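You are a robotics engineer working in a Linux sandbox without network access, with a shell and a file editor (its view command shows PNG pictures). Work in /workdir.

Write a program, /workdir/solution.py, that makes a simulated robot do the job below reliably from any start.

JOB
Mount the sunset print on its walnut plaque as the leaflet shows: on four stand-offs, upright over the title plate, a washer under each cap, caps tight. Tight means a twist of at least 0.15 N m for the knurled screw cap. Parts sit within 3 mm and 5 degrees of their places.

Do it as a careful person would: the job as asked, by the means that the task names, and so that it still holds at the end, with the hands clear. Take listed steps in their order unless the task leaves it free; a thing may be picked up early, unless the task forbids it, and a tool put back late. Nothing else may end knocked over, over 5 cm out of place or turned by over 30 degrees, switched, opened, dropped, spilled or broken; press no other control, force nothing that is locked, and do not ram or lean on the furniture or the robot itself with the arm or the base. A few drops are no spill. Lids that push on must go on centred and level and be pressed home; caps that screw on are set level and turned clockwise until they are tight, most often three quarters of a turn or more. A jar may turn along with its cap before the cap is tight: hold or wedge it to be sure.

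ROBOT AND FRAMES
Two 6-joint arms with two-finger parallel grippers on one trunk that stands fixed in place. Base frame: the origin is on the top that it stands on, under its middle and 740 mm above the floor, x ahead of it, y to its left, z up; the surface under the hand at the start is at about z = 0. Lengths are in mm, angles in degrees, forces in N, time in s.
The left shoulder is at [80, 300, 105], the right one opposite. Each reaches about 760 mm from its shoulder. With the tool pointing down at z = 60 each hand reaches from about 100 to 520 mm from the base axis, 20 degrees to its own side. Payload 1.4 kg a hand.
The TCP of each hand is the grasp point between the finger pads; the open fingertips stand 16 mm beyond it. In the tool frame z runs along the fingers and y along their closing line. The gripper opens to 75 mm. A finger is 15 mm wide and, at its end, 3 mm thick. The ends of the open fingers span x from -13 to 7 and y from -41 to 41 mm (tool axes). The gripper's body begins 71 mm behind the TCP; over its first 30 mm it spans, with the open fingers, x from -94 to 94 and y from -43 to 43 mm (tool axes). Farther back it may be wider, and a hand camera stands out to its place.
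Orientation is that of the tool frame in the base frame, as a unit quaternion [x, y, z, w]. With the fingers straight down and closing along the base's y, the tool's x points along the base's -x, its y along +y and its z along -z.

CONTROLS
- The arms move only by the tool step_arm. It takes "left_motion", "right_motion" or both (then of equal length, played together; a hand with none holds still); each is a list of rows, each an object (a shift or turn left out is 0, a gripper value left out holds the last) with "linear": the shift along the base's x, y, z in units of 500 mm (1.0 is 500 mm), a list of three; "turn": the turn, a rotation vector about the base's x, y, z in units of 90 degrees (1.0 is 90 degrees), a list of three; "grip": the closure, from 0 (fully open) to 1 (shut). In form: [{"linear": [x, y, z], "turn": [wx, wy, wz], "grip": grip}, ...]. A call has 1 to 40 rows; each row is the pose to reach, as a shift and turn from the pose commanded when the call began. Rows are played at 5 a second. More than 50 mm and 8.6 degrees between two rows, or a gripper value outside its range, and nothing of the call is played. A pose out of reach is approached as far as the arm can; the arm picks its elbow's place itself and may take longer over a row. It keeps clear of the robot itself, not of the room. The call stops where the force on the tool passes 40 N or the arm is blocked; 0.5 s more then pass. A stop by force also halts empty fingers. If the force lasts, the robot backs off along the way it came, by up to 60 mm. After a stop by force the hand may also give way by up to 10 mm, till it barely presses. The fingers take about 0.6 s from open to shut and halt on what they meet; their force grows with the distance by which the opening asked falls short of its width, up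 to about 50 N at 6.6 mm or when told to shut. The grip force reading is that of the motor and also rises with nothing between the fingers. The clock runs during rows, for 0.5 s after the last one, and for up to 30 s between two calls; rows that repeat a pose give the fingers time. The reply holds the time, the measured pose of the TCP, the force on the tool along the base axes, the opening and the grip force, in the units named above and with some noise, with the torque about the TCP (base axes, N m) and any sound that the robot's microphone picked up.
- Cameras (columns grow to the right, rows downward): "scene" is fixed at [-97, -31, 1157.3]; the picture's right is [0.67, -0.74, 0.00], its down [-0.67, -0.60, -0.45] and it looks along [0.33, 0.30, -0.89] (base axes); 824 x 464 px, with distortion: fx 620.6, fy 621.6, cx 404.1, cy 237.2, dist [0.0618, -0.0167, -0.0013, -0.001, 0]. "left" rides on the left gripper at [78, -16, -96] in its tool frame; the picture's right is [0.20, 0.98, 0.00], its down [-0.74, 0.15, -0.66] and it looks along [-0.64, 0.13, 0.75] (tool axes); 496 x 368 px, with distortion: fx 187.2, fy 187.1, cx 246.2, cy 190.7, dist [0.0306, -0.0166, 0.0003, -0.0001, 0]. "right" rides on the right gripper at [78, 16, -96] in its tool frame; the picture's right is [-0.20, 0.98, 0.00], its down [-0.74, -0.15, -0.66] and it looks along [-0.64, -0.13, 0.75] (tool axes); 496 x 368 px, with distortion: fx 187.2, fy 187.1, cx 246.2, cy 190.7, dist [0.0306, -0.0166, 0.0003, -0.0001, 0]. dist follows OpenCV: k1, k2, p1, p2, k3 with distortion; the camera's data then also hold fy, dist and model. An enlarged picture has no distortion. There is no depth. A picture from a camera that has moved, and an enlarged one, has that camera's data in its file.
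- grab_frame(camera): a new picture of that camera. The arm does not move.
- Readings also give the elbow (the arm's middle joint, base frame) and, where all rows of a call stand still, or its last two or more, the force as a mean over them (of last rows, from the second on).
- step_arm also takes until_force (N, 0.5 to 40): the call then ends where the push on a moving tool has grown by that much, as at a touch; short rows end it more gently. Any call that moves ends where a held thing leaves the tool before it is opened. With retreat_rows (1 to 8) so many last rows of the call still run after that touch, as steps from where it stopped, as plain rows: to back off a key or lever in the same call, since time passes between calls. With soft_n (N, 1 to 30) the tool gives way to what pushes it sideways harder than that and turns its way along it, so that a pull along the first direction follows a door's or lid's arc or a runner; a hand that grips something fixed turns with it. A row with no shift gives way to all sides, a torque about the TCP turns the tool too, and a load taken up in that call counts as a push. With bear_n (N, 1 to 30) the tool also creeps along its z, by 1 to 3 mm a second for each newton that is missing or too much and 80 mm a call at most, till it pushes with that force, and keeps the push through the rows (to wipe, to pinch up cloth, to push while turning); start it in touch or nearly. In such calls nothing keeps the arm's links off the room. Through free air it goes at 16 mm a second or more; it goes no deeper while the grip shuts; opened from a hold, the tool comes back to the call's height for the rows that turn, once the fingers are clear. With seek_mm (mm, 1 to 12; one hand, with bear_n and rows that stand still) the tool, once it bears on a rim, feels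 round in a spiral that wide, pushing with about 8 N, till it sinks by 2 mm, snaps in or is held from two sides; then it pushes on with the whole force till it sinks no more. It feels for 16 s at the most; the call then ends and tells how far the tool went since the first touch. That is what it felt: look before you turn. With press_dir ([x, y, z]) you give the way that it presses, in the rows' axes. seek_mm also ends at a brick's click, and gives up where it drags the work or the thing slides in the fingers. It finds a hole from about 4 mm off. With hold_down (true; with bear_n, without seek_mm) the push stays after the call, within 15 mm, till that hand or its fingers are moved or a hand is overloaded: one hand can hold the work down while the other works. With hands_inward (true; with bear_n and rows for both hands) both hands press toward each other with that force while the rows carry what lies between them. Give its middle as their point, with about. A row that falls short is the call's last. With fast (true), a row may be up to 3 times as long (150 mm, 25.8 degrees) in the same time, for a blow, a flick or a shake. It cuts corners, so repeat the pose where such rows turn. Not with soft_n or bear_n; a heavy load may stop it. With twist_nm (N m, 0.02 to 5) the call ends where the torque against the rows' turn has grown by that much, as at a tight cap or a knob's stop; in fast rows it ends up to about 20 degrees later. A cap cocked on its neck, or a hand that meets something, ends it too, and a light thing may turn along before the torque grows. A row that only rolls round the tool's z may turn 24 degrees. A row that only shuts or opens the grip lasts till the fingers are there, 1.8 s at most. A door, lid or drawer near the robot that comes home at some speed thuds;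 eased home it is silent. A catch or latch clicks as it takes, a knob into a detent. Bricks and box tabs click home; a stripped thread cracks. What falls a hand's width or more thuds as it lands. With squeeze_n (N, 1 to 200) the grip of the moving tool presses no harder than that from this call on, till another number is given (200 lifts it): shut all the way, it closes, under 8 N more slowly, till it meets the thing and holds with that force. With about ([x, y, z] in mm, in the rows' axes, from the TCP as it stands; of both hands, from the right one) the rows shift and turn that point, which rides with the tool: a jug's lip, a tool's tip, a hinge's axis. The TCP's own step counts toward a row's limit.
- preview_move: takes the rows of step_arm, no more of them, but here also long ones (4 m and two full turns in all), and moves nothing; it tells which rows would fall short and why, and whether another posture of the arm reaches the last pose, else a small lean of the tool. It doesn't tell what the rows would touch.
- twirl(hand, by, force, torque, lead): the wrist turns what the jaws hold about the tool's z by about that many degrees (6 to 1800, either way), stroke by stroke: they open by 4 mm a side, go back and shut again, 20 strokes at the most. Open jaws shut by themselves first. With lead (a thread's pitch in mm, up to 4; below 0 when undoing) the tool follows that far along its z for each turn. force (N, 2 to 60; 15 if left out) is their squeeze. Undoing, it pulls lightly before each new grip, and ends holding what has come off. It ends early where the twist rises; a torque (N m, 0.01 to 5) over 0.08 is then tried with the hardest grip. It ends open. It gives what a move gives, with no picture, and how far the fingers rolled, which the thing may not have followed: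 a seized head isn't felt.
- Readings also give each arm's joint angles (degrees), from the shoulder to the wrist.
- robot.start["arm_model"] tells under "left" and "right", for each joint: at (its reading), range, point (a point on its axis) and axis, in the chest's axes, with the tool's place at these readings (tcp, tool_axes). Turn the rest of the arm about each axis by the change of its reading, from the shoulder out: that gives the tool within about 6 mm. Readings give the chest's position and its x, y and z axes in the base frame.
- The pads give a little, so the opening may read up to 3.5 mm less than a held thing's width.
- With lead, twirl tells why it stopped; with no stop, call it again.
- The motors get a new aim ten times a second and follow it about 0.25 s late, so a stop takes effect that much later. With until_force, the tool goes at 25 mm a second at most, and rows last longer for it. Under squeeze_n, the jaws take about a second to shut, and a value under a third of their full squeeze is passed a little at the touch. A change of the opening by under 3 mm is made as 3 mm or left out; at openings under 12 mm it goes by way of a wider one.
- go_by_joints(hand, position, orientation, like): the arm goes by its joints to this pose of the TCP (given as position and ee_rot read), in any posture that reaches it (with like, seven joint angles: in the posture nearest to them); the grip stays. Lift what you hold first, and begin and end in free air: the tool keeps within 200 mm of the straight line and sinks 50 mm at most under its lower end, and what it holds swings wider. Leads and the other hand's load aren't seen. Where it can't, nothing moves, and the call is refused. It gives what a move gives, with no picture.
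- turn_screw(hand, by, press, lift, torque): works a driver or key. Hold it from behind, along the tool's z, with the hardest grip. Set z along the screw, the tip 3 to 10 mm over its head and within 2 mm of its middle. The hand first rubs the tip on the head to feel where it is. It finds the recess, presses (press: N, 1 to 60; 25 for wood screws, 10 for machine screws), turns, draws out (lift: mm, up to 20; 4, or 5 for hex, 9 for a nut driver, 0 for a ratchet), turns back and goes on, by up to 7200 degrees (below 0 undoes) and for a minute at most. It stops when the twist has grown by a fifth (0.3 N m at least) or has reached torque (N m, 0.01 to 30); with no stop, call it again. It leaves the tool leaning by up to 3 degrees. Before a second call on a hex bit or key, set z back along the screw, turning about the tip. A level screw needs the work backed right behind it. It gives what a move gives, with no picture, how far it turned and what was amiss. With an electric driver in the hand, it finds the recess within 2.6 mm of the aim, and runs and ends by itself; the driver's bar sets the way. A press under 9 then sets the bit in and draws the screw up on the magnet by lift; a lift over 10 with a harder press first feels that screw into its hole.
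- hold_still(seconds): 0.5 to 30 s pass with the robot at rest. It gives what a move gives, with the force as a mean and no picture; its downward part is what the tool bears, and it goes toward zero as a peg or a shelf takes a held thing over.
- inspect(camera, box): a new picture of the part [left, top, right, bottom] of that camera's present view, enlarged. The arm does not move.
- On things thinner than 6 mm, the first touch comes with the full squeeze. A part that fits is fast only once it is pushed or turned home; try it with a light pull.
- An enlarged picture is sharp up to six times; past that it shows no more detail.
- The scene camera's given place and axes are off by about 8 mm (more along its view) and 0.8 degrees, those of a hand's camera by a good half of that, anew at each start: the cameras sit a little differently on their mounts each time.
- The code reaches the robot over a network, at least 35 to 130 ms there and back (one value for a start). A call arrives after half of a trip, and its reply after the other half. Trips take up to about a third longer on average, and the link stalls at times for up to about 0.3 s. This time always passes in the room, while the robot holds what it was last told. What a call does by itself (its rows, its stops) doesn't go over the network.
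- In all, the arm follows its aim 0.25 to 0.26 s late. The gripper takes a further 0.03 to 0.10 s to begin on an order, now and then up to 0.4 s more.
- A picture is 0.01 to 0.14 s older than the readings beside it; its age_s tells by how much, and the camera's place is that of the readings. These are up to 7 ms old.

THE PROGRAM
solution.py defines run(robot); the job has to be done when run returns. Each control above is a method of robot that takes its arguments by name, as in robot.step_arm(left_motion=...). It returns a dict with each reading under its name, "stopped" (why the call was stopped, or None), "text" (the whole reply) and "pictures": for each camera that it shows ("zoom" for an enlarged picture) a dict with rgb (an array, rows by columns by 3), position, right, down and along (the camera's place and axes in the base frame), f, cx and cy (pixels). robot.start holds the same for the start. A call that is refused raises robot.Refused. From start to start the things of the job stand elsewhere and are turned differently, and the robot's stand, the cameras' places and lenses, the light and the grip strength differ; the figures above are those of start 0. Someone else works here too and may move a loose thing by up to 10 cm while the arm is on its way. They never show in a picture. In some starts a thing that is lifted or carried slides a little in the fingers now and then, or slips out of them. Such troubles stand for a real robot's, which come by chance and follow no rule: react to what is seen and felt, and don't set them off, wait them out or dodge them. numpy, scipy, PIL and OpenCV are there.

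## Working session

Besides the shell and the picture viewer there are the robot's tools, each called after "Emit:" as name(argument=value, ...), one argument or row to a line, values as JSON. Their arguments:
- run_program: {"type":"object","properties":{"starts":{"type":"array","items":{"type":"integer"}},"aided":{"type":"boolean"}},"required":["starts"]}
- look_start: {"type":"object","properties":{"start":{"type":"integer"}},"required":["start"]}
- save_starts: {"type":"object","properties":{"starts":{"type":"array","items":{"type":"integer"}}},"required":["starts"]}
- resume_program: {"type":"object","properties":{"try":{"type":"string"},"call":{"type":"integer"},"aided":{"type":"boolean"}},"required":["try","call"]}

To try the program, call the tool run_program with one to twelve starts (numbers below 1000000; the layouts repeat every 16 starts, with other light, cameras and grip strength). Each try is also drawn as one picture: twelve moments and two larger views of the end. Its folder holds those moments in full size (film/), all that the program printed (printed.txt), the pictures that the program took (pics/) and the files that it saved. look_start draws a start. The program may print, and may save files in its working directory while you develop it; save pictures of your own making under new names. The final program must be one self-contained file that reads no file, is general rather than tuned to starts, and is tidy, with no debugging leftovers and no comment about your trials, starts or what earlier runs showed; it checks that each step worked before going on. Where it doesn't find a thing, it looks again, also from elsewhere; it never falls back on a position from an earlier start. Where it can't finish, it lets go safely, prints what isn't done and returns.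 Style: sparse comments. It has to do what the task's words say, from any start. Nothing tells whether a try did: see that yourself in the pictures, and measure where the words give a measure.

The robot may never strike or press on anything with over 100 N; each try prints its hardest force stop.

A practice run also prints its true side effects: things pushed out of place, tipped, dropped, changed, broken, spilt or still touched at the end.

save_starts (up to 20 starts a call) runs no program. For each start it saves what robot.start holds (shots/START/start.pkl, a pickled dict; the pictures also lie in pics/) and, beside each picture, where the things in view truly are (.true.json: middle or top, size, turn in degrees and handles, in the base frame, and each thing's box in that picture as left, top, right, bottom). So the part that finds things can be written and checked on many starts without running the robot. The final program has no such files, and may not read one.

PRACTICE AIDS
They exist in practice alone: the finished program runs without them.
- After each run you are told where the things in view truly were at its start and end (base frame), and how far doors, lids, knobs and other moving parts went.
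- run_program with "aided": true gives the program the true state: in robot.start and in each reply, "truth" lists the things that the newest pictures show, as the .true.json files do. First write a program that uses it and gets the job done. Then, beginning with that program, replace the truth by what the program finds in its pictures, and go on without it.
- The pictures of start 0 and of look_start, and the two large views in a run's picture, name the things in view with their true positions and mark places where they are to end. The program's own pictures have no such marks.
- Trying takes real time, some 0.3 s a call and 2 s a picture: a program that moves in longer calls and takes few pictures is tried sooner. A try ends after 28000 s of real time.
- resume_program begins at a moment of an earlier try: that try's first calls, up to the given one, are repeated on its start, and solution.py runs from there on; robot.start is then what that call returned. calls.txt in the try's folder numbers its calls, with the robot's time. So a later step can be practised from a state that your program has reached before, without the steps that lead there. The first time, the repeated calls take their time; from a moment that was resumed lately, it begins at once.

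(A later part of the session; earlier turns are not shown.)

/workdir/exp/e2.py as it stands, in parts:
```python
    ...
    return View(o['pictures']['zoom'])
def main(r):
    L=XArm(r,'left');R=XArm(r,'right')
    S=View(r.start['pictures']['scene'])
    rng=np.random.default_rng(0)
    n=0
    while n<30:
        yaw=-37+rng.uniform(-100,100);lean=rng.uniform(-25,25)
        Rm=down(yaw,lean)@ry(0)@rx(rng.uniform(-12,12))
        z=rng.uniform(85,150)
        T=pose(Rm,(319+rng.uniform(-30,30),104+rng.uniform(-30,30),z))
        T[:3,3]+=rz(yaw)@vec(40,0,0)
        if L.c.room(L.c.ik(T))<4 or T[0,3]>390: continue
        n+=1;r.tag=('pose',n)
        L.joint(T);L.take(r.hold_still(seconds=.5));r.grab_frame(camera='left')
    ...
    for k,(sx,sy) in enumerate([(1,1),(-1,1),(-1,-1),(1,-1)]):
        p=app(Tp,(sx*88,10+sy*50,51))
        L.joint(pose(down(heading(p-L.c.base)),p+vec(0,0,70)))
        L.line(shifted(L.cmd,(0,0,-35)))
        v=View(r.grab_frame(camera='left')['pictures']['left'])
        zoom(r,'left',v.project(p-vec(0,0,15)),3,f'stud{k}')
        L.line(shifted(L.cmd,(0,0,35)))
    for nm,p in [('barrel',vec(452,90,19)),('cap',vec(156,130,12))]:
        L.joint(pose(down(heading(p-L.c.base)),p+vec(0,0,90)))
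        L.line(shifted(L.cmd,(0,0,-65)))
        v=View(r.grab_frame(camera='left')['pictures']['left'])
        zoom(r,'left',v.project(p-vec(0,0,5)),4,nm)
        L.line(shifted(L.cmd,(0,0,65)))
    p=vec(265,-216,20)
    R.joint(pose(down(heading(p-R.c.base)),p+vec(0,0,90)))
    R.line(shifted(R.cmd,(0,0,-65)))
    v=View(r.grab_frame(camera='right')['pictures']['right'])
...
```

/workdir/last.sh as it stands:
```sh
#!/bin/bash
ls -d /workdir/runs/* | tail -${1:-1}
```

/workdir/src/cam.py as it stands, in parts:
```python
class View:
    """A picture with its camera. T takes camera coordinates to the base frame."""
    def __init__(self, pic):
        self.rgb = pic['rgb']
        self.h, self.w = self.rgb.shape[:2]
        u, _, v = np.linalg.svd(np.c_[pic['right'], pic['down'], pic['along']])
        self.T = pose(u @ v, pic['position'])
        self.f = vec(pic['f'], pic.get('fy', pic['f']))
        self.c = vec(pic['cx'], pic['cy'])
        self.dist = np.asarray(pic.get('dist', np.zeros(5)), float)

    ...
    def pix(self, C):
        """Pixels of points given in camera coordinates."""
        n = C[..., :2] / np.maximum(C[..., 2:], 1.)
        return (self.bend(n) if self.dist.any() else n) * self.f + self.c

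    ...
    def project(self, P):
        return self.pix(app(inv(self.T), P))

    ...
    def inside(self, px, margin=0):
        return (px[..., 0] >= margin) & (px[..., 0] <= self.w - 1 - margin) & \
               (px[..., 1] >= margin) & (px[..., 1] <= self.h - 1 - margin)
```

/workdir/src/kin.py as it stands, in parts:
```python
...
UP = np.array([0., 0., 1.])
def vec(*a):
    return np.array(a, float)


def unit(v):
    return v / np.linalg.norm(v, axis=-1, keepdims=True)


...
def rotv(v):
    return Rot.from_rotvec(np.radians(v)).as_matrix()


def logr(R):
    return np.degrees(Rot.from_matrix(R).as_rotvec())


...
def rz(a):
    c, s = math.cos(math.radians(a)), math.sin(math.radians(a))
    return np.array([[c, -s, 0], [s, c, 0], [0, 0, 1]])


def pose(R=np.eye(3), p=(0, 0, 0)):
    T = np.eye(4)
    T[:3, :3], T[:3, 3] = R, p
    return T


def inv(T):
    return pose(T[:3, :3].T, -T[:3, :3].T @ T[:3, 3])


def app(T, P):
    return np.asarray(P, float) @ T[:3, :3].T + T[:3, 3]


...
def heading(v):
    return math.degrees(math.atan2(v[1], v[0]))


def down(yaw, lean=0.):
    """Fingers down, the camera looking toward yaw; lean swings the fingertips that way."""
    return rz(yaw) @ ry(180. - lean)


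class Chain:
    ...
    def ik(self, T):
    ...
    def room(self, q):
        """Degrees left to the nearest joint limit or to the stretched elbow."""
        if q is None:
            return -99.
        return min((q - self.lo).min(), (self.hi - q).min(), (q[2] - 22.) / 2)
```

Emit:
run_program(
  starts=[13],
)

```text
start 13: the program crashed; ended at 122 s after 90 calls; force stops 0; side effects: none; picture: runs/005_start13/film.png
truly, at the start (base frame, mm): walnut plaque middle [319.0, 104.0, 25.0], turned -87.0 degrees; sunset metal print middle [340.0, 356.0, 41.0], turned -97.0 degrees; stand-off barrel middle [493.0, 18.0, 10.0], turned -90.0 degrees; nylon washer middle [265.0, -112.0, 19.0], turned -180.0 degrees; stand-off barrel middle [452.0, 90.0, 10.0], turned -118.0 degrees; nylon washer middle [265.0, -164.0, 19.0], turned -180.0 degrees; stand-off barrel middle [455.0, -68.0, 10.0], turned 161.0 degrees; nylon washer middle [265.0, -216.0, 19.0], turned -180.0 degrees; stand-off barrel middle [80.0, -120.0, 10.0], turned -173.0 degrees; nylon washer middle [265.0, -268.0, 19.0], turned -180.0 degrees; knurled screw cap middle [366.0, -203.0, 14.0], turned 12.0 degrees; knurled screw cap middle [156.0, 130.0, 6.0], turned 43.0 degrees; knurled screw cap middle [460.0, -135.0, 6.0], turned -139.0 degrees; knurled screw cap middle [323.0, -326.0, 6.0], turned 83.0 degrees; hardware board middle [323.0, -190.0, 10.0], turned -90.0 degrees; window frame middle [463.0, -510.0, 14.0], turned -92.0 degrees
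truly, at the end (base frame, mm): walnut plaque middle [319.0, 104.0, 25.0], turned -87.0 degrees; sunset metal print middle [340.0, 356.0, 41.0], turned -97.0 degrees; stand-off barrel middle [493.0, 18.0, 10.0], turned -90.0 degrees; nylon washer middle [265.0, -112.0, 19.0], turned -180.0 degrees; stand-off barrel middle [452.0, 90.0, 10.0], turned -118.0 degrees; nylon washer middle [265.0, -164.0, 19.0], turned -180.0 degrees; stand-off barrel middle [455.0, -68.0, 10.0], turned 161.0 degrees; nylon washer middle [265.0, -216.0, 19.0], turned -180.0 degrees; stand-off barrel middle [80.0, -120.0, 10.0], turned -173.0 degrees; nylon washer middle [265.0, -268.0, 19.0], turned -180.0 degrees; knurled screw cap middle [366.0, -203.0, 14.0], turned 12.0 degrees; knurled screw cap middle [156.0, 130.0, 6.0], turned 43.0 degrees; knurled screw cap middle [460.0, -135.0, 6.0], turned -139.0 degrees; knurled screw cap middle [323.0, -326.0, 6.0], turned 83.0 degrees; hardware board middle [323.0, -190.0, 10.0], turned -90.0 degrees; leaflet middle [624.0, 69.0, 133.0], turned -92.0 degrees
Traceback (most recent call last):
  File "solution.py", line 212, in run
    try: main(r)
         ~~~~^^^
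  File "solution.py", line 238, in main
    L.joint(pose(down(heading(p-L.c.base)),p+vec(0,0,70)))
    ~~~~~~~^^^^^^^^^^^^^^^^^^^^^^^^^^^^^^^^^^^^^^^^^^^^^^^
  File "solution.py", line 201, in joint
    a=s.c.ik(s.cmd);b=s.c.ik(T);assert s.c.room(b)>0,(b,)
                                       ^^^^^^^^^^^^^
AssertionError: (None,)
```

```bash
cd /workdir; cat $(./last.sh)/printed.txt; ls $(./last.sh) $(./last.sh)/pics | grep png | tr '\n' ' '
```

```text
Traceback (most recent call last):
  File "solution.py", line 212, in run
    try: main(r)
         ~~~~^^^
  File "solution.py", line 238, in main
    L.joint(pose(down(heading(p-L.c.base)),p+vec(0,0,70)))
    ~~~~~~~^^^^^^^^^^^^^^^^^^^^^^^^^^^^^^^^^^^^^^^^^^^^^^^
  File "solution.py", line 201, in joint
    a=s.c.ik(s.cmd);b=s.c.ik(T);assert s.c.room(b)>0,(b,)
                                       ^^^^^^^^^^^^^
AssertionError: (None,)
film.png 000_left.png 000_right.png 000_scene.png 003_left.png 007_left.png 011_left.png 014_left.png 018_left.png 021_left.png 025_left.png 029_left.png 032_left.png 036_left.png 040_left.png 044_left.png 048_left.png 051_left.png 055_left.png 058_left.png 062_left.png 066_left.png 070_left.png 073_left.png 077_left.png 081_left.png 084_left.png 088_left.png 092_left.png 096_left.png 099_left.png 103_left.png 106_left.png 110_left.png 
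```

```bash
cd /workdir; python3 - <<'E'
s=open('exp/e2.py').read()
s=s.replace('while n<30','while n<0')
s=s.replace('def main(r):','''def over(A,p):
    for lean in range(0,50,5):
        T=pose(down(heading(p-A.c.base),lean),p)
        if A.c.room(A.c.ik(T))>3: return T
def main(r):''')
s=s.replace('pose(down(heading(p-L.c.base)),p+vec(0,0,70))','over(L,p+vec(0,0,70))').replace('pose(down(heading(p-L.c.base)),p+vec(0,0,90))','over(L,p+vec(0,0,90))')
open('exp/e2.py','w').write(s)
E
cat src/kin.py src/cam.py exp/base.py exp/e2.py > solution.py
```

```text
(no output)
```

Emit:
run_program(
  starts=[13],
)

```text
start 13: the program ran to its end; ended at 39 s after 49 calls; force stops 0; side effects: none; picture: runs/006_start13/film.png
truly, at the start (base frame, mm): walnut plaque middle [319.0, 104.0, 25.0], turned -87.0 degrees; sunset metal print middle [340.0, 356.0, 41.0], turned -97.0 degrees; stand-off barrel middle [493.0, 18.0, 10.0], turned -90.0 degrees; nylon washer middle [265.0, -112.0, 19.0], turned -180.0 degrees; stand-off barrel middle [452.0, 90.0, 10.0], turned -118.0 degrees; nylon washer middle [265.0, -164.0, 19.0], turned -180.0 degrees; stand-off barrel middle [455.0, -68.0, 10.0], turned 161.0 degrees; nylon washer middle [265.0, -216.0, 19.0], turned -180.0 degrees; stand-off barrel middle [80.0, -120.0, 10.0], turned -173.0 degrees; nylon washer middle [265.0, -268.0, 19.0], turned -180.0 degrees; knurled screw cap middle [366.0, -203.0, 14.0], turned 12.0 degrees; knurled screw cap middle [156.0, 130.0, 6.0], turned 43.0 degrees; knurled screw cap middle [460.0, -135.0, 6.0], turned -139.0 degrees; knurled screw cap middle [323.0, -326.0, 6.0], turned 83.0 degrees; hardware board middle [323.0, -190.0, 10.0], turned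 -90.0 degrees; window frame middle [463.0, -510.0, 14.0], turned -92.0 degrees
truly, at the end (base frame, mm): walnut plaque middle [320.0, 104.0, 25.0], turned -87.0 degrees; sunset metal print middle [340.0, 356.0, 41.0], turned -97.0 degrees; stand-off barrel middle [493.0, 18.0, 10.0], turned -90.0 degrees; nylon washer middle [265.0, -112.0, 19.0], turned -180.0 degrees; stand-off barrel middle [452.0, 90.0, 10.0], turned -118.0 degrees; nylon washer middle [265.0, -164.0, 19.0], turned -180.0 degrees; stand-off barrel middle [455.0, -68.0, 10.0], turned 161.0 degrees; nylon washer middle [265.0, -216.0, 19.0], turned -180.0 degrees; stand-off barrel middle [80.0, -120.0, 10.0], turned -173.0 degrees; nylon washer middle [265.0, -268.0, 19.0], turned -180.0 degrees; knurled screw cap middle [366.0, -203.0, 14.0], turned 12.0 degrees; knurled screw cap middle [156.0, 130.0, 6.0], turned 43.0 degrees; knurled screw cap middle [460.0, -135.0, 6.0], turned -139.0 degrees; knurled screw cap middle [323.0, -326.0, 6.0], turned 83.0 degrees; hardware board middle [323.0, -190.0, 10.0], turned -90.0 degrees; leaflet middle [624.0, 69.0, 133.0], turned -92.0 degrees
```

```bash
cd /workdir; cat > tile.py <<'E'
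import sys,cv2,numpy as np
def tile(ims,cols,out,w=None,labels=None):
    h0=max(i.shape[0] for i in ims);w0=max(i.shape[1] for i in ims)
    rows=(len(ims)+cols-1)//cols
    S=np.zeros((rows*h0,cols*w0,3),np.uint8)
    for k,i in enumerate(ims):
        y,x=k//cols*h0,k%cols*w0
        S[y:y+i.shape[0],x:x+i.shape[1]]=i
        if labels: cv2.putText(S,str(labels[k]),(x+4,y+16),0,.5,(0,255,255),1,cv2.LINE_AA)
    if w and S.shape[1]>w: S=cv2.resize(S,None,fx=w/S.shape[1],fy=w/S.shape[1],interpolation=cv2.INTER_AREA)
    cv2.imwrite(out,S)
if __name__=='__main__':
    f=sys.argv[2:]
    tile([cv2.imread(x) for x in f],int(sys.argv[1]),'/workdir/v/a.png',1700,[x.split('/')[-1][:-4] for x in f])
E
d=$(./last.sh); cat $d/printed.txt; ls $d $d/pics | grep png | tr '\n' ' '; python3 tile.py 3 $d/stud[0-2].png $d/barrel.png $d/cap.png $d/washer.png
```

```text
barrel.png cap.png film.png griph.png griph2.png stud0.png stud1.png stud2.png stud3.png washer.png 000_left.png 000_right.png 000_scene.png 003_left.png 004_zoom.png 009_left.png 010_zoom.png 014_left.png 015_zoom.png 020_left.png 021_zoom.png 025_left.png 026_zoom.png 031_left.png 032_zoom.png 037_right.png 038_zoom.png 041_right.png 045_scene.png 046_left.png 047_zoom.png 049_right.png 052_left.png 053_right.png 055_zoom.png 
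```

View /workdir/v/a.png

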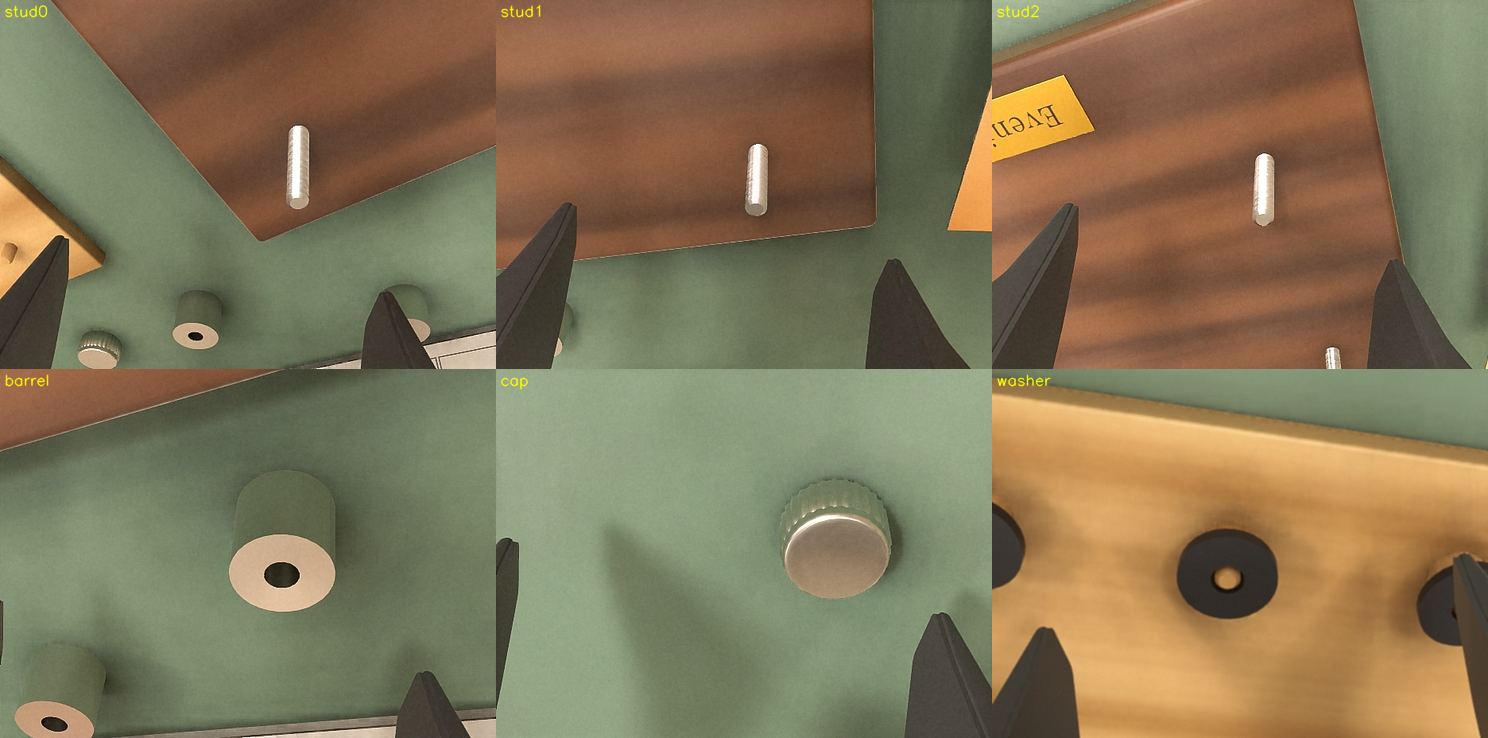

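```bash
cd /workdir; d=$(./last.sh); python3 tile.py 2 $d/griph.png $d/griph2.png $d/pics/049_right.png $d/pics/053_right.png $d/pics/046_left.png $d/pics/052_left.png
```

```text
(no output)
```

View /workdir/v/a.png

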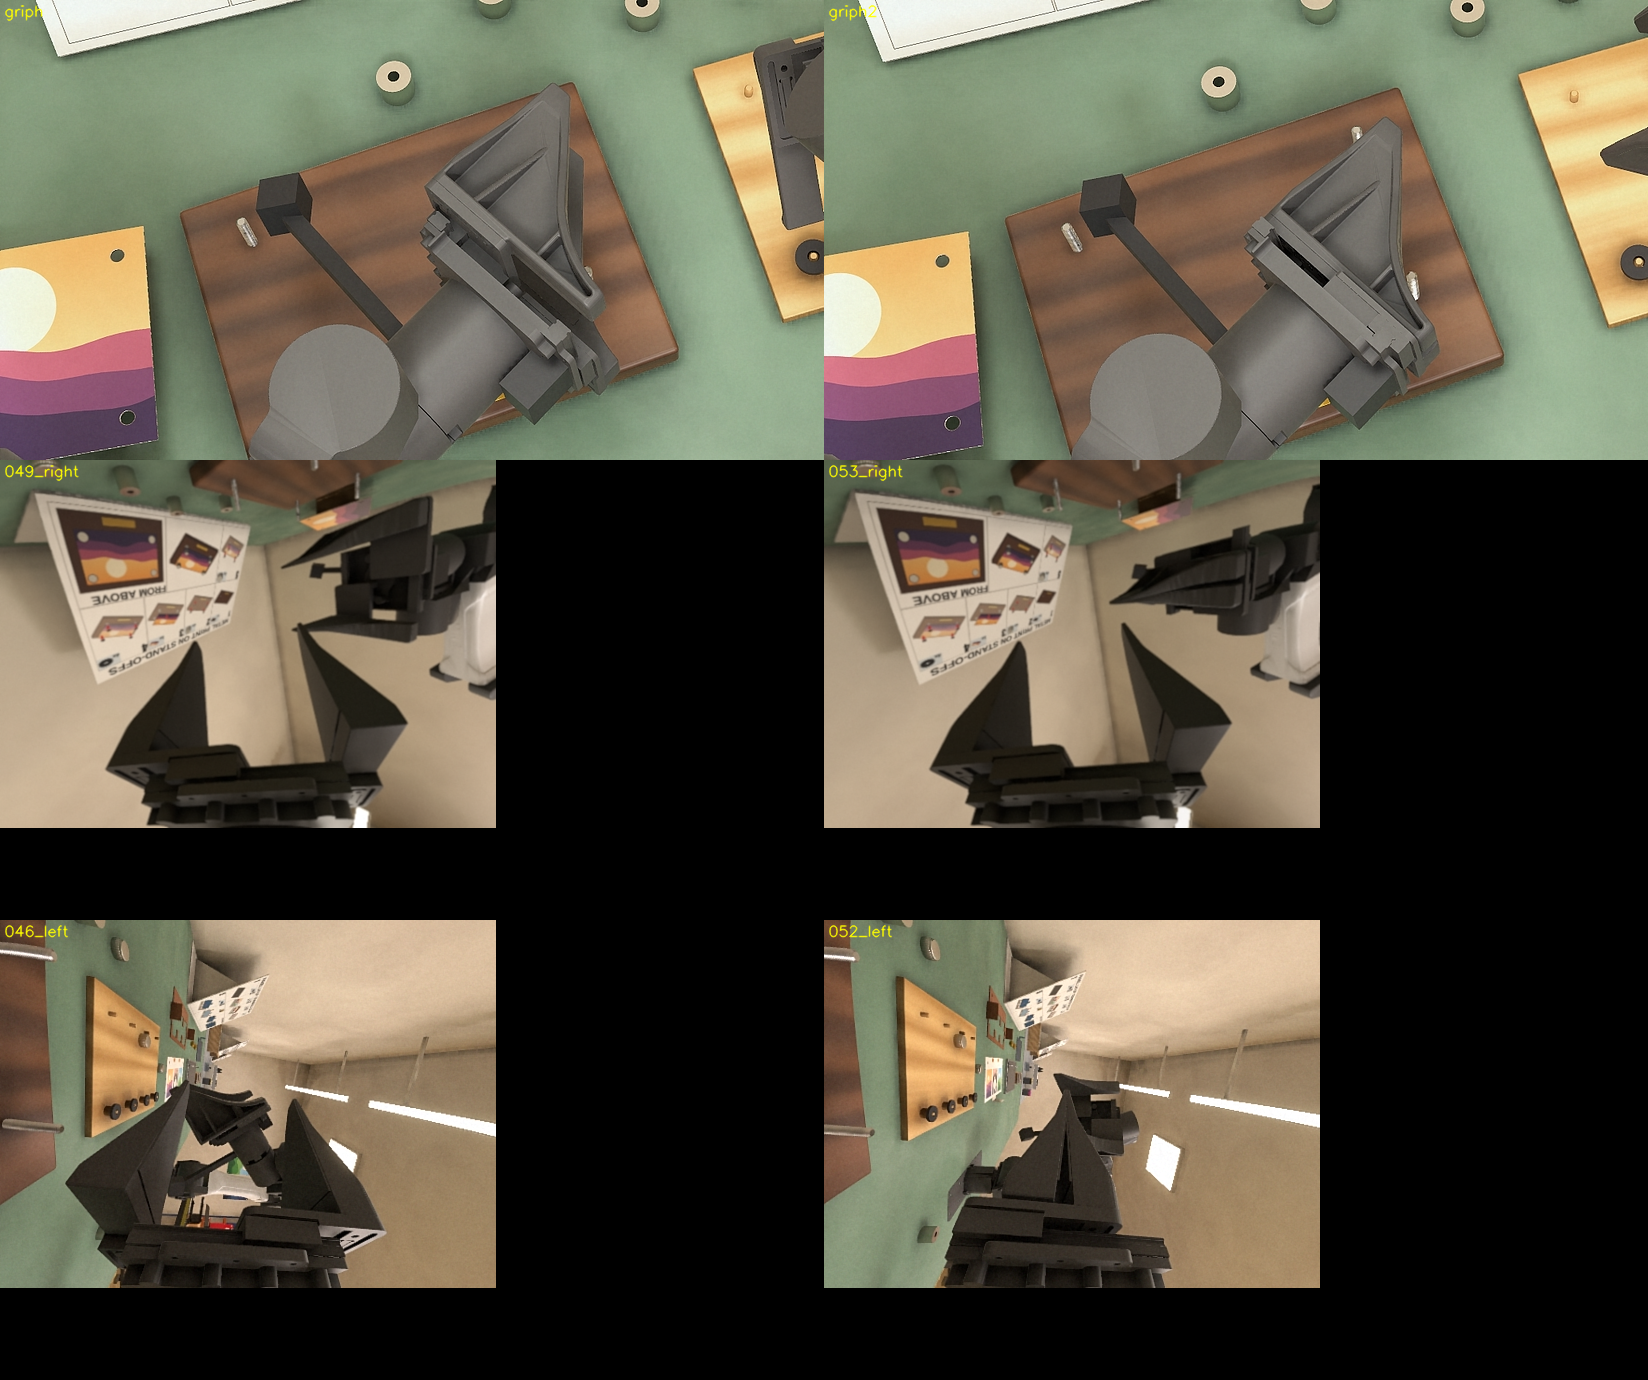

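```bash
cd /workdir; d=runs/005_start13; python3 tile.py 3 $d/pics/003_left.png $d/pics/011_left.png $d/pics/018_left.png $d/pics/025_left.png $d/pics/032_left.png $d/pics/040_left.png
cat > dev.py <<'E'
import json,pickle,glob,os,sys
for f in ['kin','cam']+os.environ.get('MORE','').split():
    exec(open(f'/workdir/src/{f}.py').read())
from tile import tile
np.set_printoptions(precision=2,suppress=True,linewidth=170)
def load(path):
    d=json.load(open(path[:-4]+'.json'));d['rgb']=cv2.imread(path)[:,:,::-1].copy();return View(d)
E
python3 - <<'E'
exec(open('/workdir/dev.py').read())
v=load('runs/003_start13/pics/006_zoom.png')
Tp=pose(rz(-87),(319,104,0))
# rectify plaque at z=18
xs,ys=np.meshgrid(np.arange(-135,135,.2),np.arange(105,-105,-.2))
P=app(Tp,np.dstack([xs,ys,np.full_like(xs,18)]))
px=v.project(P).astype(np.float32)
cv2.imwrite('v/b.png',cv2.remap(v.rgb[:,:,::-1].copy(),px[...,0],px[...,1],cv2.INTER_CUBIC))
E
```

```text
(no output)
```

View /workdir/v/a.png

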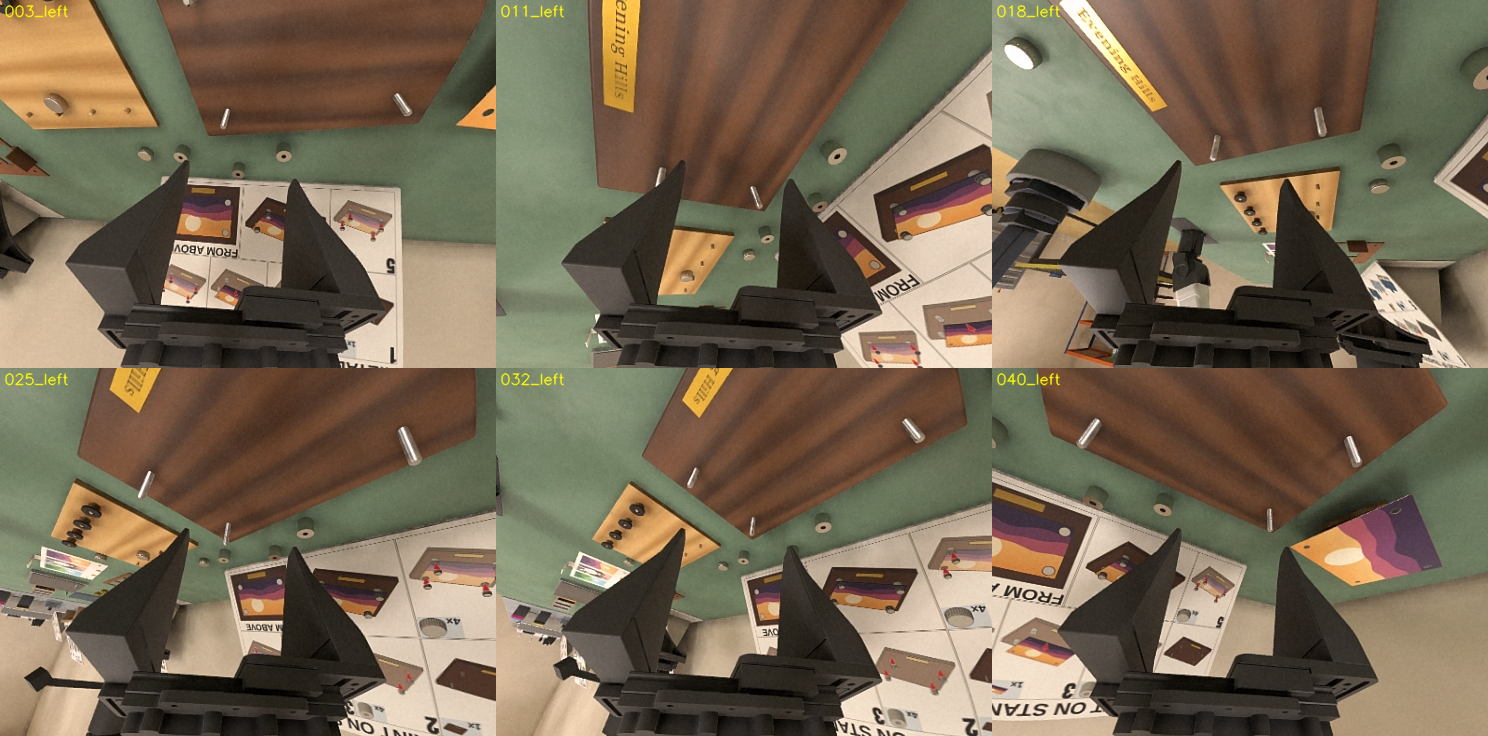

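View /workdir/v/b.png

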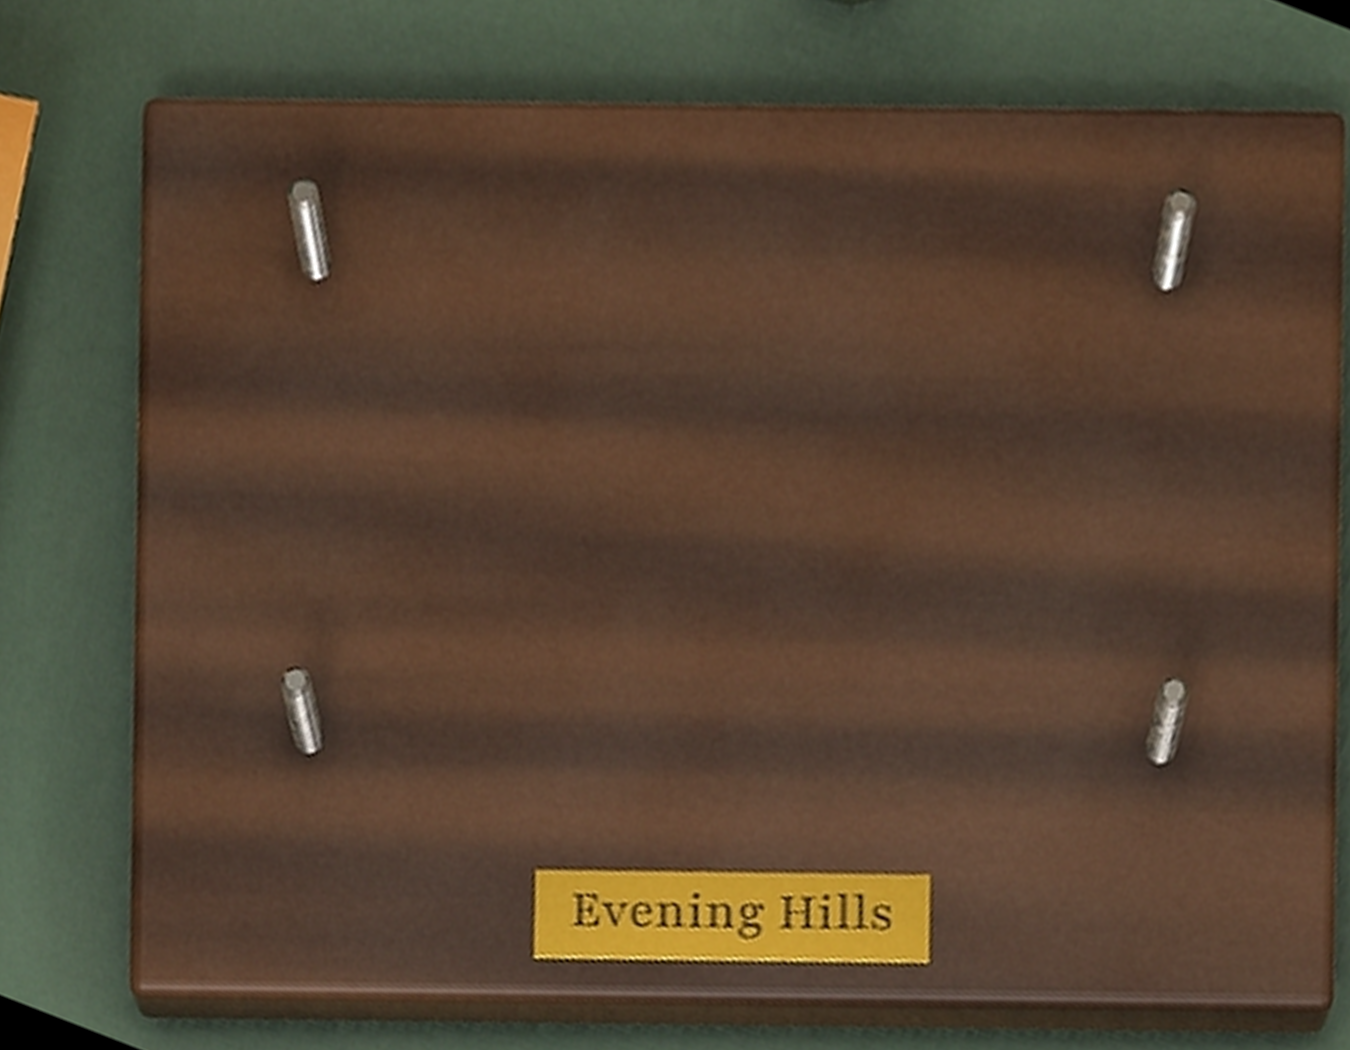

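```bash
cd /workdir; cat > src/edge.py <<'E'


def warmth(c):
    return (c[..., 0] - c[..., 1]) / (c[..., 0] + c[..., 1] + 8.)


def light(c):
    return np.log(c.mean(-1) + 10.)


def soft(x, lo, hi):
    return np.clip((x - lo) / (hi - lo), 0., 1.)


def sample(img, px):
    px = px.astype(np.float32)
    flat = px.reshape(-1, px.shape[-2], 2)
    out = np.concatenate([cv2.remap(img, flat[i:i + 30000], None, cv2.INTER_LINEAR, borderMode=cv2.BORDER_REPLICATE)
                          for i in range(0, len(flat), 30000)])
    return out.reshape(px.shape[:-1] + img.shape[2:])


class Edges:
    """Points on a thing's edges. The outside lies toward D x (line of sight); r rounds the edge."""

    def __init__(self, P, D, test, r=0., sigma=.3):
        self.P, self.test, self.r, self.sigma = np.asarray(P, float), test, r, sigma
        self.D = np.broadcast_to(D, self.P.shape)

    def only(self, keep):
        return Edges(self.P[keep], self.D[keep], self.test, self.r, self.sigma)

    def seen_from(self, eye):
        N = unit(np.cross(self.D, eye - self.P))
        return self.P + self.r * N, N


def line(a, b, test, step=4., trim=0., **k):
    a, b = vec(*a), vec(*b)
    d = np.linalg.norm(b - a)
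    s = np.linspace(trim, d - trim, max(2, int(d / step)))
    return Edges(a + s[:, None] * (b - a) / d, (b - a) / d, test, **k)


def ring(c, radius, test, n=32, **k):
    a = np.arange(n) * 2 * np.pi / n
    return Edges(vec(*c) + radius * np.c_[np.cos(a), np.sin(a), 0 * a], np.c_[-np.sin(a), np.cos(a), 0 * a], test, **k)


def box_corners(half_x, half_y, z, y=0.):
    return vec((-half_x, y - half_y, z), (half_x, y - half_y, z), (half_x, y + half_y, z), (-half_x, y + half_y, z))


def probe(view, T, e, reach):
    """Looks across each edge point for the real edge. Gives model points, found pixels, normals, quality."""
    M = inv(view.T) @ T
    P, N = e.seen_from(inv(M)[:3, 3])
    C = app(M, P)
    px = view.pix(C)
    ok = (C[:, 2] > 25) & view.inside(px, 4)
    if view.hidden is not None:
        ok &= ~view.hidden(C)
    if not ok.any():
        return None
    P, N, px = P[ok], N[ok], px[ok]
    t = unit(view.pix(app(M, P + .1 * e.D[ok])) - px)
    n = np.c_[t[:, 1], -t[:, 0]]
    n *= np.sign(((view.pix(app(M, P + .1 * N)) - px) * n).sum(1))[:, None]
    g, k = 4, int(2 * reach) + 1
    s = np.arange(-k - g - 1, k + g + 2) * .5
    at = px[:, None] + s[None, :, None] * n[:, None]
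    prof = sum(sample(view.img, at + j * t[:, None]) for j in (-1, 0, 1)) / 3
    a, b = prof[:, :-2 * g], prof[:, 2 * g:]
    way = unit(b - a + 1e-3)
    steep = ((prof[:, g + 1:-g + 1] - prof[:, g - 1:-g - 1]) * way).sum(-1)
    good = e.test(a, b) * view.inside(at[:, g:-g], 2)
    score = good * np.sqrt(np.maximum(steep, 0) + 1) * (1 - .3 * (s[g:-g] / s[-g]) ** 2)
    best, rows = score[:, 1:-1].argmax(1) + 1, np.arange(len(P))
    near = (best + g)[:, None] + np.arange(-g, g + 1)
    level = (prof[rows[:, None], near] * way[rows, best][:, None]).sum(-1)
    rise = np.maximum(np.diff(level, axis=1), 0) ** 2 + 1e-6
    off = (rise * (s[near][:, 1:] - .25)).sum(1) / rise.sum(1)
    return P, px + off[:, None] * n, n, good[rows, best] * soft(steep[rows, best], 1., 5.)


class Fit:
    def __init__(self, T, cov, share, rms, shares):
        self.T, self.cov, self.share, self.rms, self.shares = T, cov, share, rms, shares

    def spread(self, p):
        """Standard deviation (mm) of where a point of the model lies."""
        J = np.c_[np.eye(3), np.cross(np.eye(3), self.T[:3, :3] @ p).T * np.pi / 180]
        return math.sqrt(np.trace(J @ self.cov @ J.T))


def track(views, model, T0, mm, deg, reaches=(12, 6, 3, 2), start=None):
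    """Fits a thing's pose to its edges. mm and deg tell how well T0 is known (base axes)."""
    T = T0 if start is None else start
    prior = np.diag(1 / np.r_[np.broadcast_to(mm, 3), np.broadcast_to(deg, 3)] ** 2.)
    for reach in reaches:
        found = []
        for v in views:
            for e in model(app(inv(T), v.T[:3, 3])):
                hit = probe(v, T, e, reach) if len(e.P) else None
                if hit:
                    found.append((v, e, *hit))
        if not found:
            return Fit(T0, np.linalg.inv(prior), 0., 9., {})
        for scale in np.geomspace(max(reach / 2, 1.), max(reach / 6, .5), 5):
            H = prior.copy()
            g = prior @ np.r_[T0[:3, 3] - T[:3, 3], logr(T0[:3, :3] @ T[:3, :3].T)]
            left = []
            for v, e, P, px, n, good in found:
                arm = P @ T[:3, :3].T
                C = app(inv(v.T), arm + T[:3, 3])
                at = v.pix(C)
                res = ((px - at) * n).sum(1)
                J = np.stack([((v.pix(C + .01 * d) - at) * n).sum(1) * 100 for d in v.T[:3, :3]], 1)
                J = np.c_[J, np.cross(arm, J) * np.pi / 180]
                w = good / (1 + (res / (scale * e.sigma / .3)) ** 2) ** 2 / (2 * e.sigma) ** 2
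                H += J.T @ (J * w[:, None])
                g += J.T @ (res * w)
                left.append(res)
            d = np.linalg.solve(H, g)
            T = pose(rotv(d[3:]) @ T[:3, :3], T[:3, 3] + d[:3])
    hits = [(f[5] > .3) & (np.abs(r) < 4 * f[1].sigma) for f, r in zip(found, left)]
    tests = {f[1].test for f in found}
    shares = {t: np.concatenate([h for f, h in zip(found, hits) if f[1].test is t]) for t in tests}
    hit, res = np.concatenate(hits), np.concatenate(left)
    fit = Fit(T, np.linalg.inv(H), hit.mean(), math.sqrt((res[hit] ** 2).sum() / max(hit.sum(), 1)),
              {t: (int(h.sum()), len(h)) for t, h in shares.items()})
    fit.found = found
    return fit
E
python3 - <<'E'
s=open('/workdir/src/cam.py').read()
s=s.replace("        self.h, self.w =","        self.img = self.rgb.astype(np.float32)\n        self.hidden = None\n        self.h, self.w =")
open('/workdir/src/cam.py','w').write(s)
E
cat > pl0.py <<'E'
os_=__import__('os');os_.environ['MORE']='edge'
exec(open('/workdir/dev.py').read())
def wood_edge(a,b): return soft(warmth(a)-warmth(b),.05,.2)*soft(warmth(b),.03,-.02)*soft(warmth(a),.03,.1)*soft(light(a)-light(b),.5,.2)
def brass(c): return (c[...,1]-c[...,2])/(c[...,1]+c[...,2]+8)
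def title_edge(a,b): return soft(light(a)-light(b),.15,.45)*soft(warmth(b),.03,.1)*soft(np.maximum(brass(a)-brass(b),(light(a)-light(b))/4-.05),.05,.2)
def steel_edge(a,b): return soft(warmth(b)-warmth(a),.02,.1)*soft(warmth(b),.05,.1)*soft(light(a)-light(b),-.3,.2)
G=dict(hx=122,hy=91.5,top=18,r=2,sx=86.6,sy=48.5,oy=9,tx=40.6,ty=9,tc=-74,tz=18.5,sr=3,st=51)
def plaque_model(G):
    def model(eye):
        out=[];c=box_corners(G['hx']-G['r'],G['hy']-G['r'],G['top']-G['r'])
        for a,b in zip(c,np.roll(c,-1,0)):
            if np.cross(b-a,UP)@(eye-a)<0: out.append(line(a,b,wood_edge,4,2,r=G['r']))
        c=box_corners(G['tx'],G['ty'],G['tz'],G['tc'])
        for a,b in zip(c,np.roll(c,-1,0)): out.append(line(a,b,title_edge,3,2))
        for p in box_corners(G['sx'],G['sy'],0,G['oy']):
            lo,hi=p+UP*G['top'],p+UP*G['st']
            out+=[line(lo,hi,steel_edge,3,2,r=G['sr']),line(hi,lo,steel_edge,3,2,r=G['sr'])]
            for c,sg in ((lo,1),(hi,-1)):
                e=ring(c,G['sr'],steel_edge,16);out.append(e.only(sg*(unit(e.P-c)@unit((eye-c)*[1,1,0]))>.3))
        return out
    return model
def draw(v,T,model,z=2,fit=None):
    im=cv2.resize(v.rgb[:,:,::-1],None,fx=z,fy=z,interpolation=cv2.INTER_CUBIC)
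    eye=app(inv(T),v.T[:3,3])
    for e in model(eye):
        if not len(e.P):continue
        P,_=e.seen_from(eye);C=app(inv(v.T)@T,P);px=v.pix(C)
        for p in px[(C[:,2]>20)&v.inside(px)]: cv2.circle(im,tuple(np.round(((p+.5)*z-.5)*16).astype(int).tolist()),14,(255,255,0),-1,cv2.LINE_AA,4)
    return im
if __name__=='__main__':
    Tp=pose(rz(-87),(319,104,0));ims=[];m=plaque_model(G)
    for f in sorted(glob.glob('runs/005_start13/pics/*_left.png'))[1:]:
        v=load(f)
        fit=track([v],m,Tp,20,5,(30,20,12,6,3,2))
        Tc=Tp@inv(fit.T)@v.T
        print(f[-12:-9],f'{fit.share:.2f} {fit.rms:.2f}',[x for x in fit.shares.values()],Tc[:3,3]-v.T[:3,3],logr(Tc[:3,:3]@v.T[:3,:3].T),np.sqrt(np.diag(fit.cov)))
        ims.append(draw(v,fit.T,m)[:480])
    tile(ims[:6],2,'v/a.png',1700)
E
time python3 pl0.py
```

```text
003 0.82 0.28 [(41, 75), (116, 116)] [-13.03  -3.11  -8.  ] [-3.49 -3.09 -0.33] [0.14 0.22 0.23 0.2  0.17 0.13]
007 0.73 0.40 [(49, 106), (46, 53), (137, 157)] [-15.97  -1.8   -5.84] [-2.07 -4.85  0.07] [0.09 0.16 0.11 0.12 0.15 0.04]
011 0.80 0.32 [(46, 70), (40, 46), (112, 130)] [ -9.7   -2.42 -11.51] [-4.13 -1.88  0.06] [0.06 0.18 0.14 0.1  0.12 0.06]
014 0.87 0.19 [(55, 74), (94, 98)] [-9.44 -2.55 -7.97] [-3.23 -3.46 -0.86] [0.14 0.18 0.17 0.14 0.12 0.1 ]
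018 0.89 0.33 [(54, 68), (52, 57), (101, 107)] [-4.58 -7.19 -9.08] [-3.97 -2.61  0.14] [0.18 0.15 0.2  0.15 0.13 0.13]
021 0.82 0.31 [(45, 70), (59, 59), (104, 124)] [-4.26 -6.23 -5.65] [-3.48 -3.14 -0.7 ] [0.09 0.28 0.1  0.09 0.12 0.07]
025 0.77 0.26 [(59, 102), (10, 21), (131, 136)] [-8.3  -2.42 -7.2 ] [-3.22 -3.23 -0.96] [0.1  0.11 0.1  0.08 0.11 0.07]
029 0.83 0.36 [(69, 106), (44, 50), (131, 139)] [-15.63  -5.19   0.19] [-2.43 -4.38 -0.16] [0.07 0.15 0.16 0.12 0.14 0.05]
032 0.87 0.34 [(69, 104), (30, 30), (139, 139)] [-8.2  -1.26 -9.76] [-3.83 -2.99 -0.25] [0.09 0.14 0.16 0.11 0.15 0.08]
036 0.92 0.34 [(55, 70), (31, 31), (97, 97)] [-4.37 -6.32 -9.29] [-3.99 -3.04  0.04] [0.2  0.17 0.28 0.19 0.16 0.13]
040 0.51 0.30 [(18, 104), (93, 114)] [ -1.96   7.68 -15.47] [-3.82 -3.21 -0.44] [0.25 0.56 0.32 0.25 0.25 0.3 ]
044 0.84 0.36 [(54, 68), (53, 66), (98, 111)] [-6.01 -7.95 -7.42] [-4.05 -2.43  0.14] [0.19 0.14 0.21 0.15 0.13 0.12]
048 0.78 0.31 [(76, 103), (6, 21), (107, 118)] [-15.96  -0.03  -5.2 ] [-3.39 -3.89 -0.57] [0.09 0.12 0.13 0.09 0.13 0.07]
051 0.81 0.22 [(68, 104), (4, 9), (128, 133)] [-15.35  -2.51  -4.16] [-3.67 -3.8  -0.25] [0.09 0.11 0.11 0.1  0.1  0.05]
055 0.86 0.44 [(74, 106), (66, 66), (147, 160)] [-15.63  -6.27  -0.27] [-2.44 -4.15 -0.09] [0.07 0.11 0.13 0.11 0.14 0.05]
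058 0.83 0.21 [(66, 102), (1, 2), (119, 119)] [-9.85 -4.8  -6.17] [-3.48 -2.67 -0.33] [0.13 0.14 0.17 0.13 0.13 0.09]
062 0.93 0.34 [(56, 68), (66, 66), (122, 128)] [-10.4   -8.31  -4.74] [-4.23 -1.34 -0.12] [0.12 0.14 0.37 0.22 0.17 0.08]
066 0.87 0.49 [(94, 122), (66, 66), (153, 171)] [-18.41  -0.13  -0.14] [-2.68 -4.83 -0.24] [0.06 0.1  0.11 0.1  0.11 0.04]
070 0.76 0.21 [(58, 104), (2, 6), (118, 124)] [-8.57 -1.62 -6.37] [-3.19 -3.43 -0.5 ] [0.12 0.14 0.12 0.09 0.11 0.08]
073 0.89 0.23 [(54, 74), (1, 2), (116, 116)] [-15.96  -4.8    0.1 ] [-3.54 -3.88 -0.71] [0.15 0.16 0.28 0.2  0.12 0.1 ]
077 0.82 0.21 [(74, 102), (6, 14), (112, 118)] [-9.02 -4.77 -7.27] [-3.17 -3.08 -0.12] [0.09 0.11 0.14 0.1  0.12 0.07]
081 0.83 0.43 [(72, 104), (66, 66), (126, 149)] [-13.61  -7.55   1.17] [-3.35 -3.64  0.19] [0.06 0.12 0.11 0.08 0.13 0.05]
084 0.72 0.26 [(66, 126), (1, 6), (125, 135)] [-11.88   0.72  -9.67] [-3.14 -3.87 -0.02] [0.07 0.12 0.1  0.11 0.08 0.05]
088 0.93 0.33 [(52, 70), (58, 58), (122, 122)] [-11.78  -7.91 -11.11] [-3.83 -1.46  0.13] [0.07 0.18 0.3  0.16 0.17 0.07]
092 0.78 0.40 [(60, 104), (46, 52), (136, 155)] [-15.32  -4.93  -2.68] [-2.43 -3.99 -0.24] [0.06 0.13 0.13 0.12 0.14 0.05]
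096 0.93 0.32 [(55, 70), (66, 66), (126, 131)] [-7.22 -6.45 -6.39] [-4.17 -2.09 -0.09] [0.1  0.14 0.23 0.14 0.17 0.08]
099 0.85 0.34 [(47, 70), (46, 46), (101, 111)] [-4.52 -6.21 -8.83] [-3.88 -3.43 -0.4 ] [0.13 0.23 0.15 0.13 0.14 0.1 ]
103 0.82 0.34 [(76, 117), (120, 123)] [-14.16  -5.11  -5.36] [-3.9  -2.65 -0.14] [0.12 0.14 0.13 0.12 0.11 0.11]
106 0.85 0.38 [(73, 104), (66, 66), (125, 142)] [-13.05  -9.89   1.99] [-3.46 -3.27 -0.02] [0.06 0.11 0.11 0.08 0.13 0.06]
110 0.91 0.37 [(59, 76), (108, 108)] [-13.9   -3.67  -4.58] [-3.23 -3.52 -0.56] [0.12 0.21 0.15 0.13 0.15 0.12]
real	0m5.762s
user	0m5.651s
sys	0m0.205s
```

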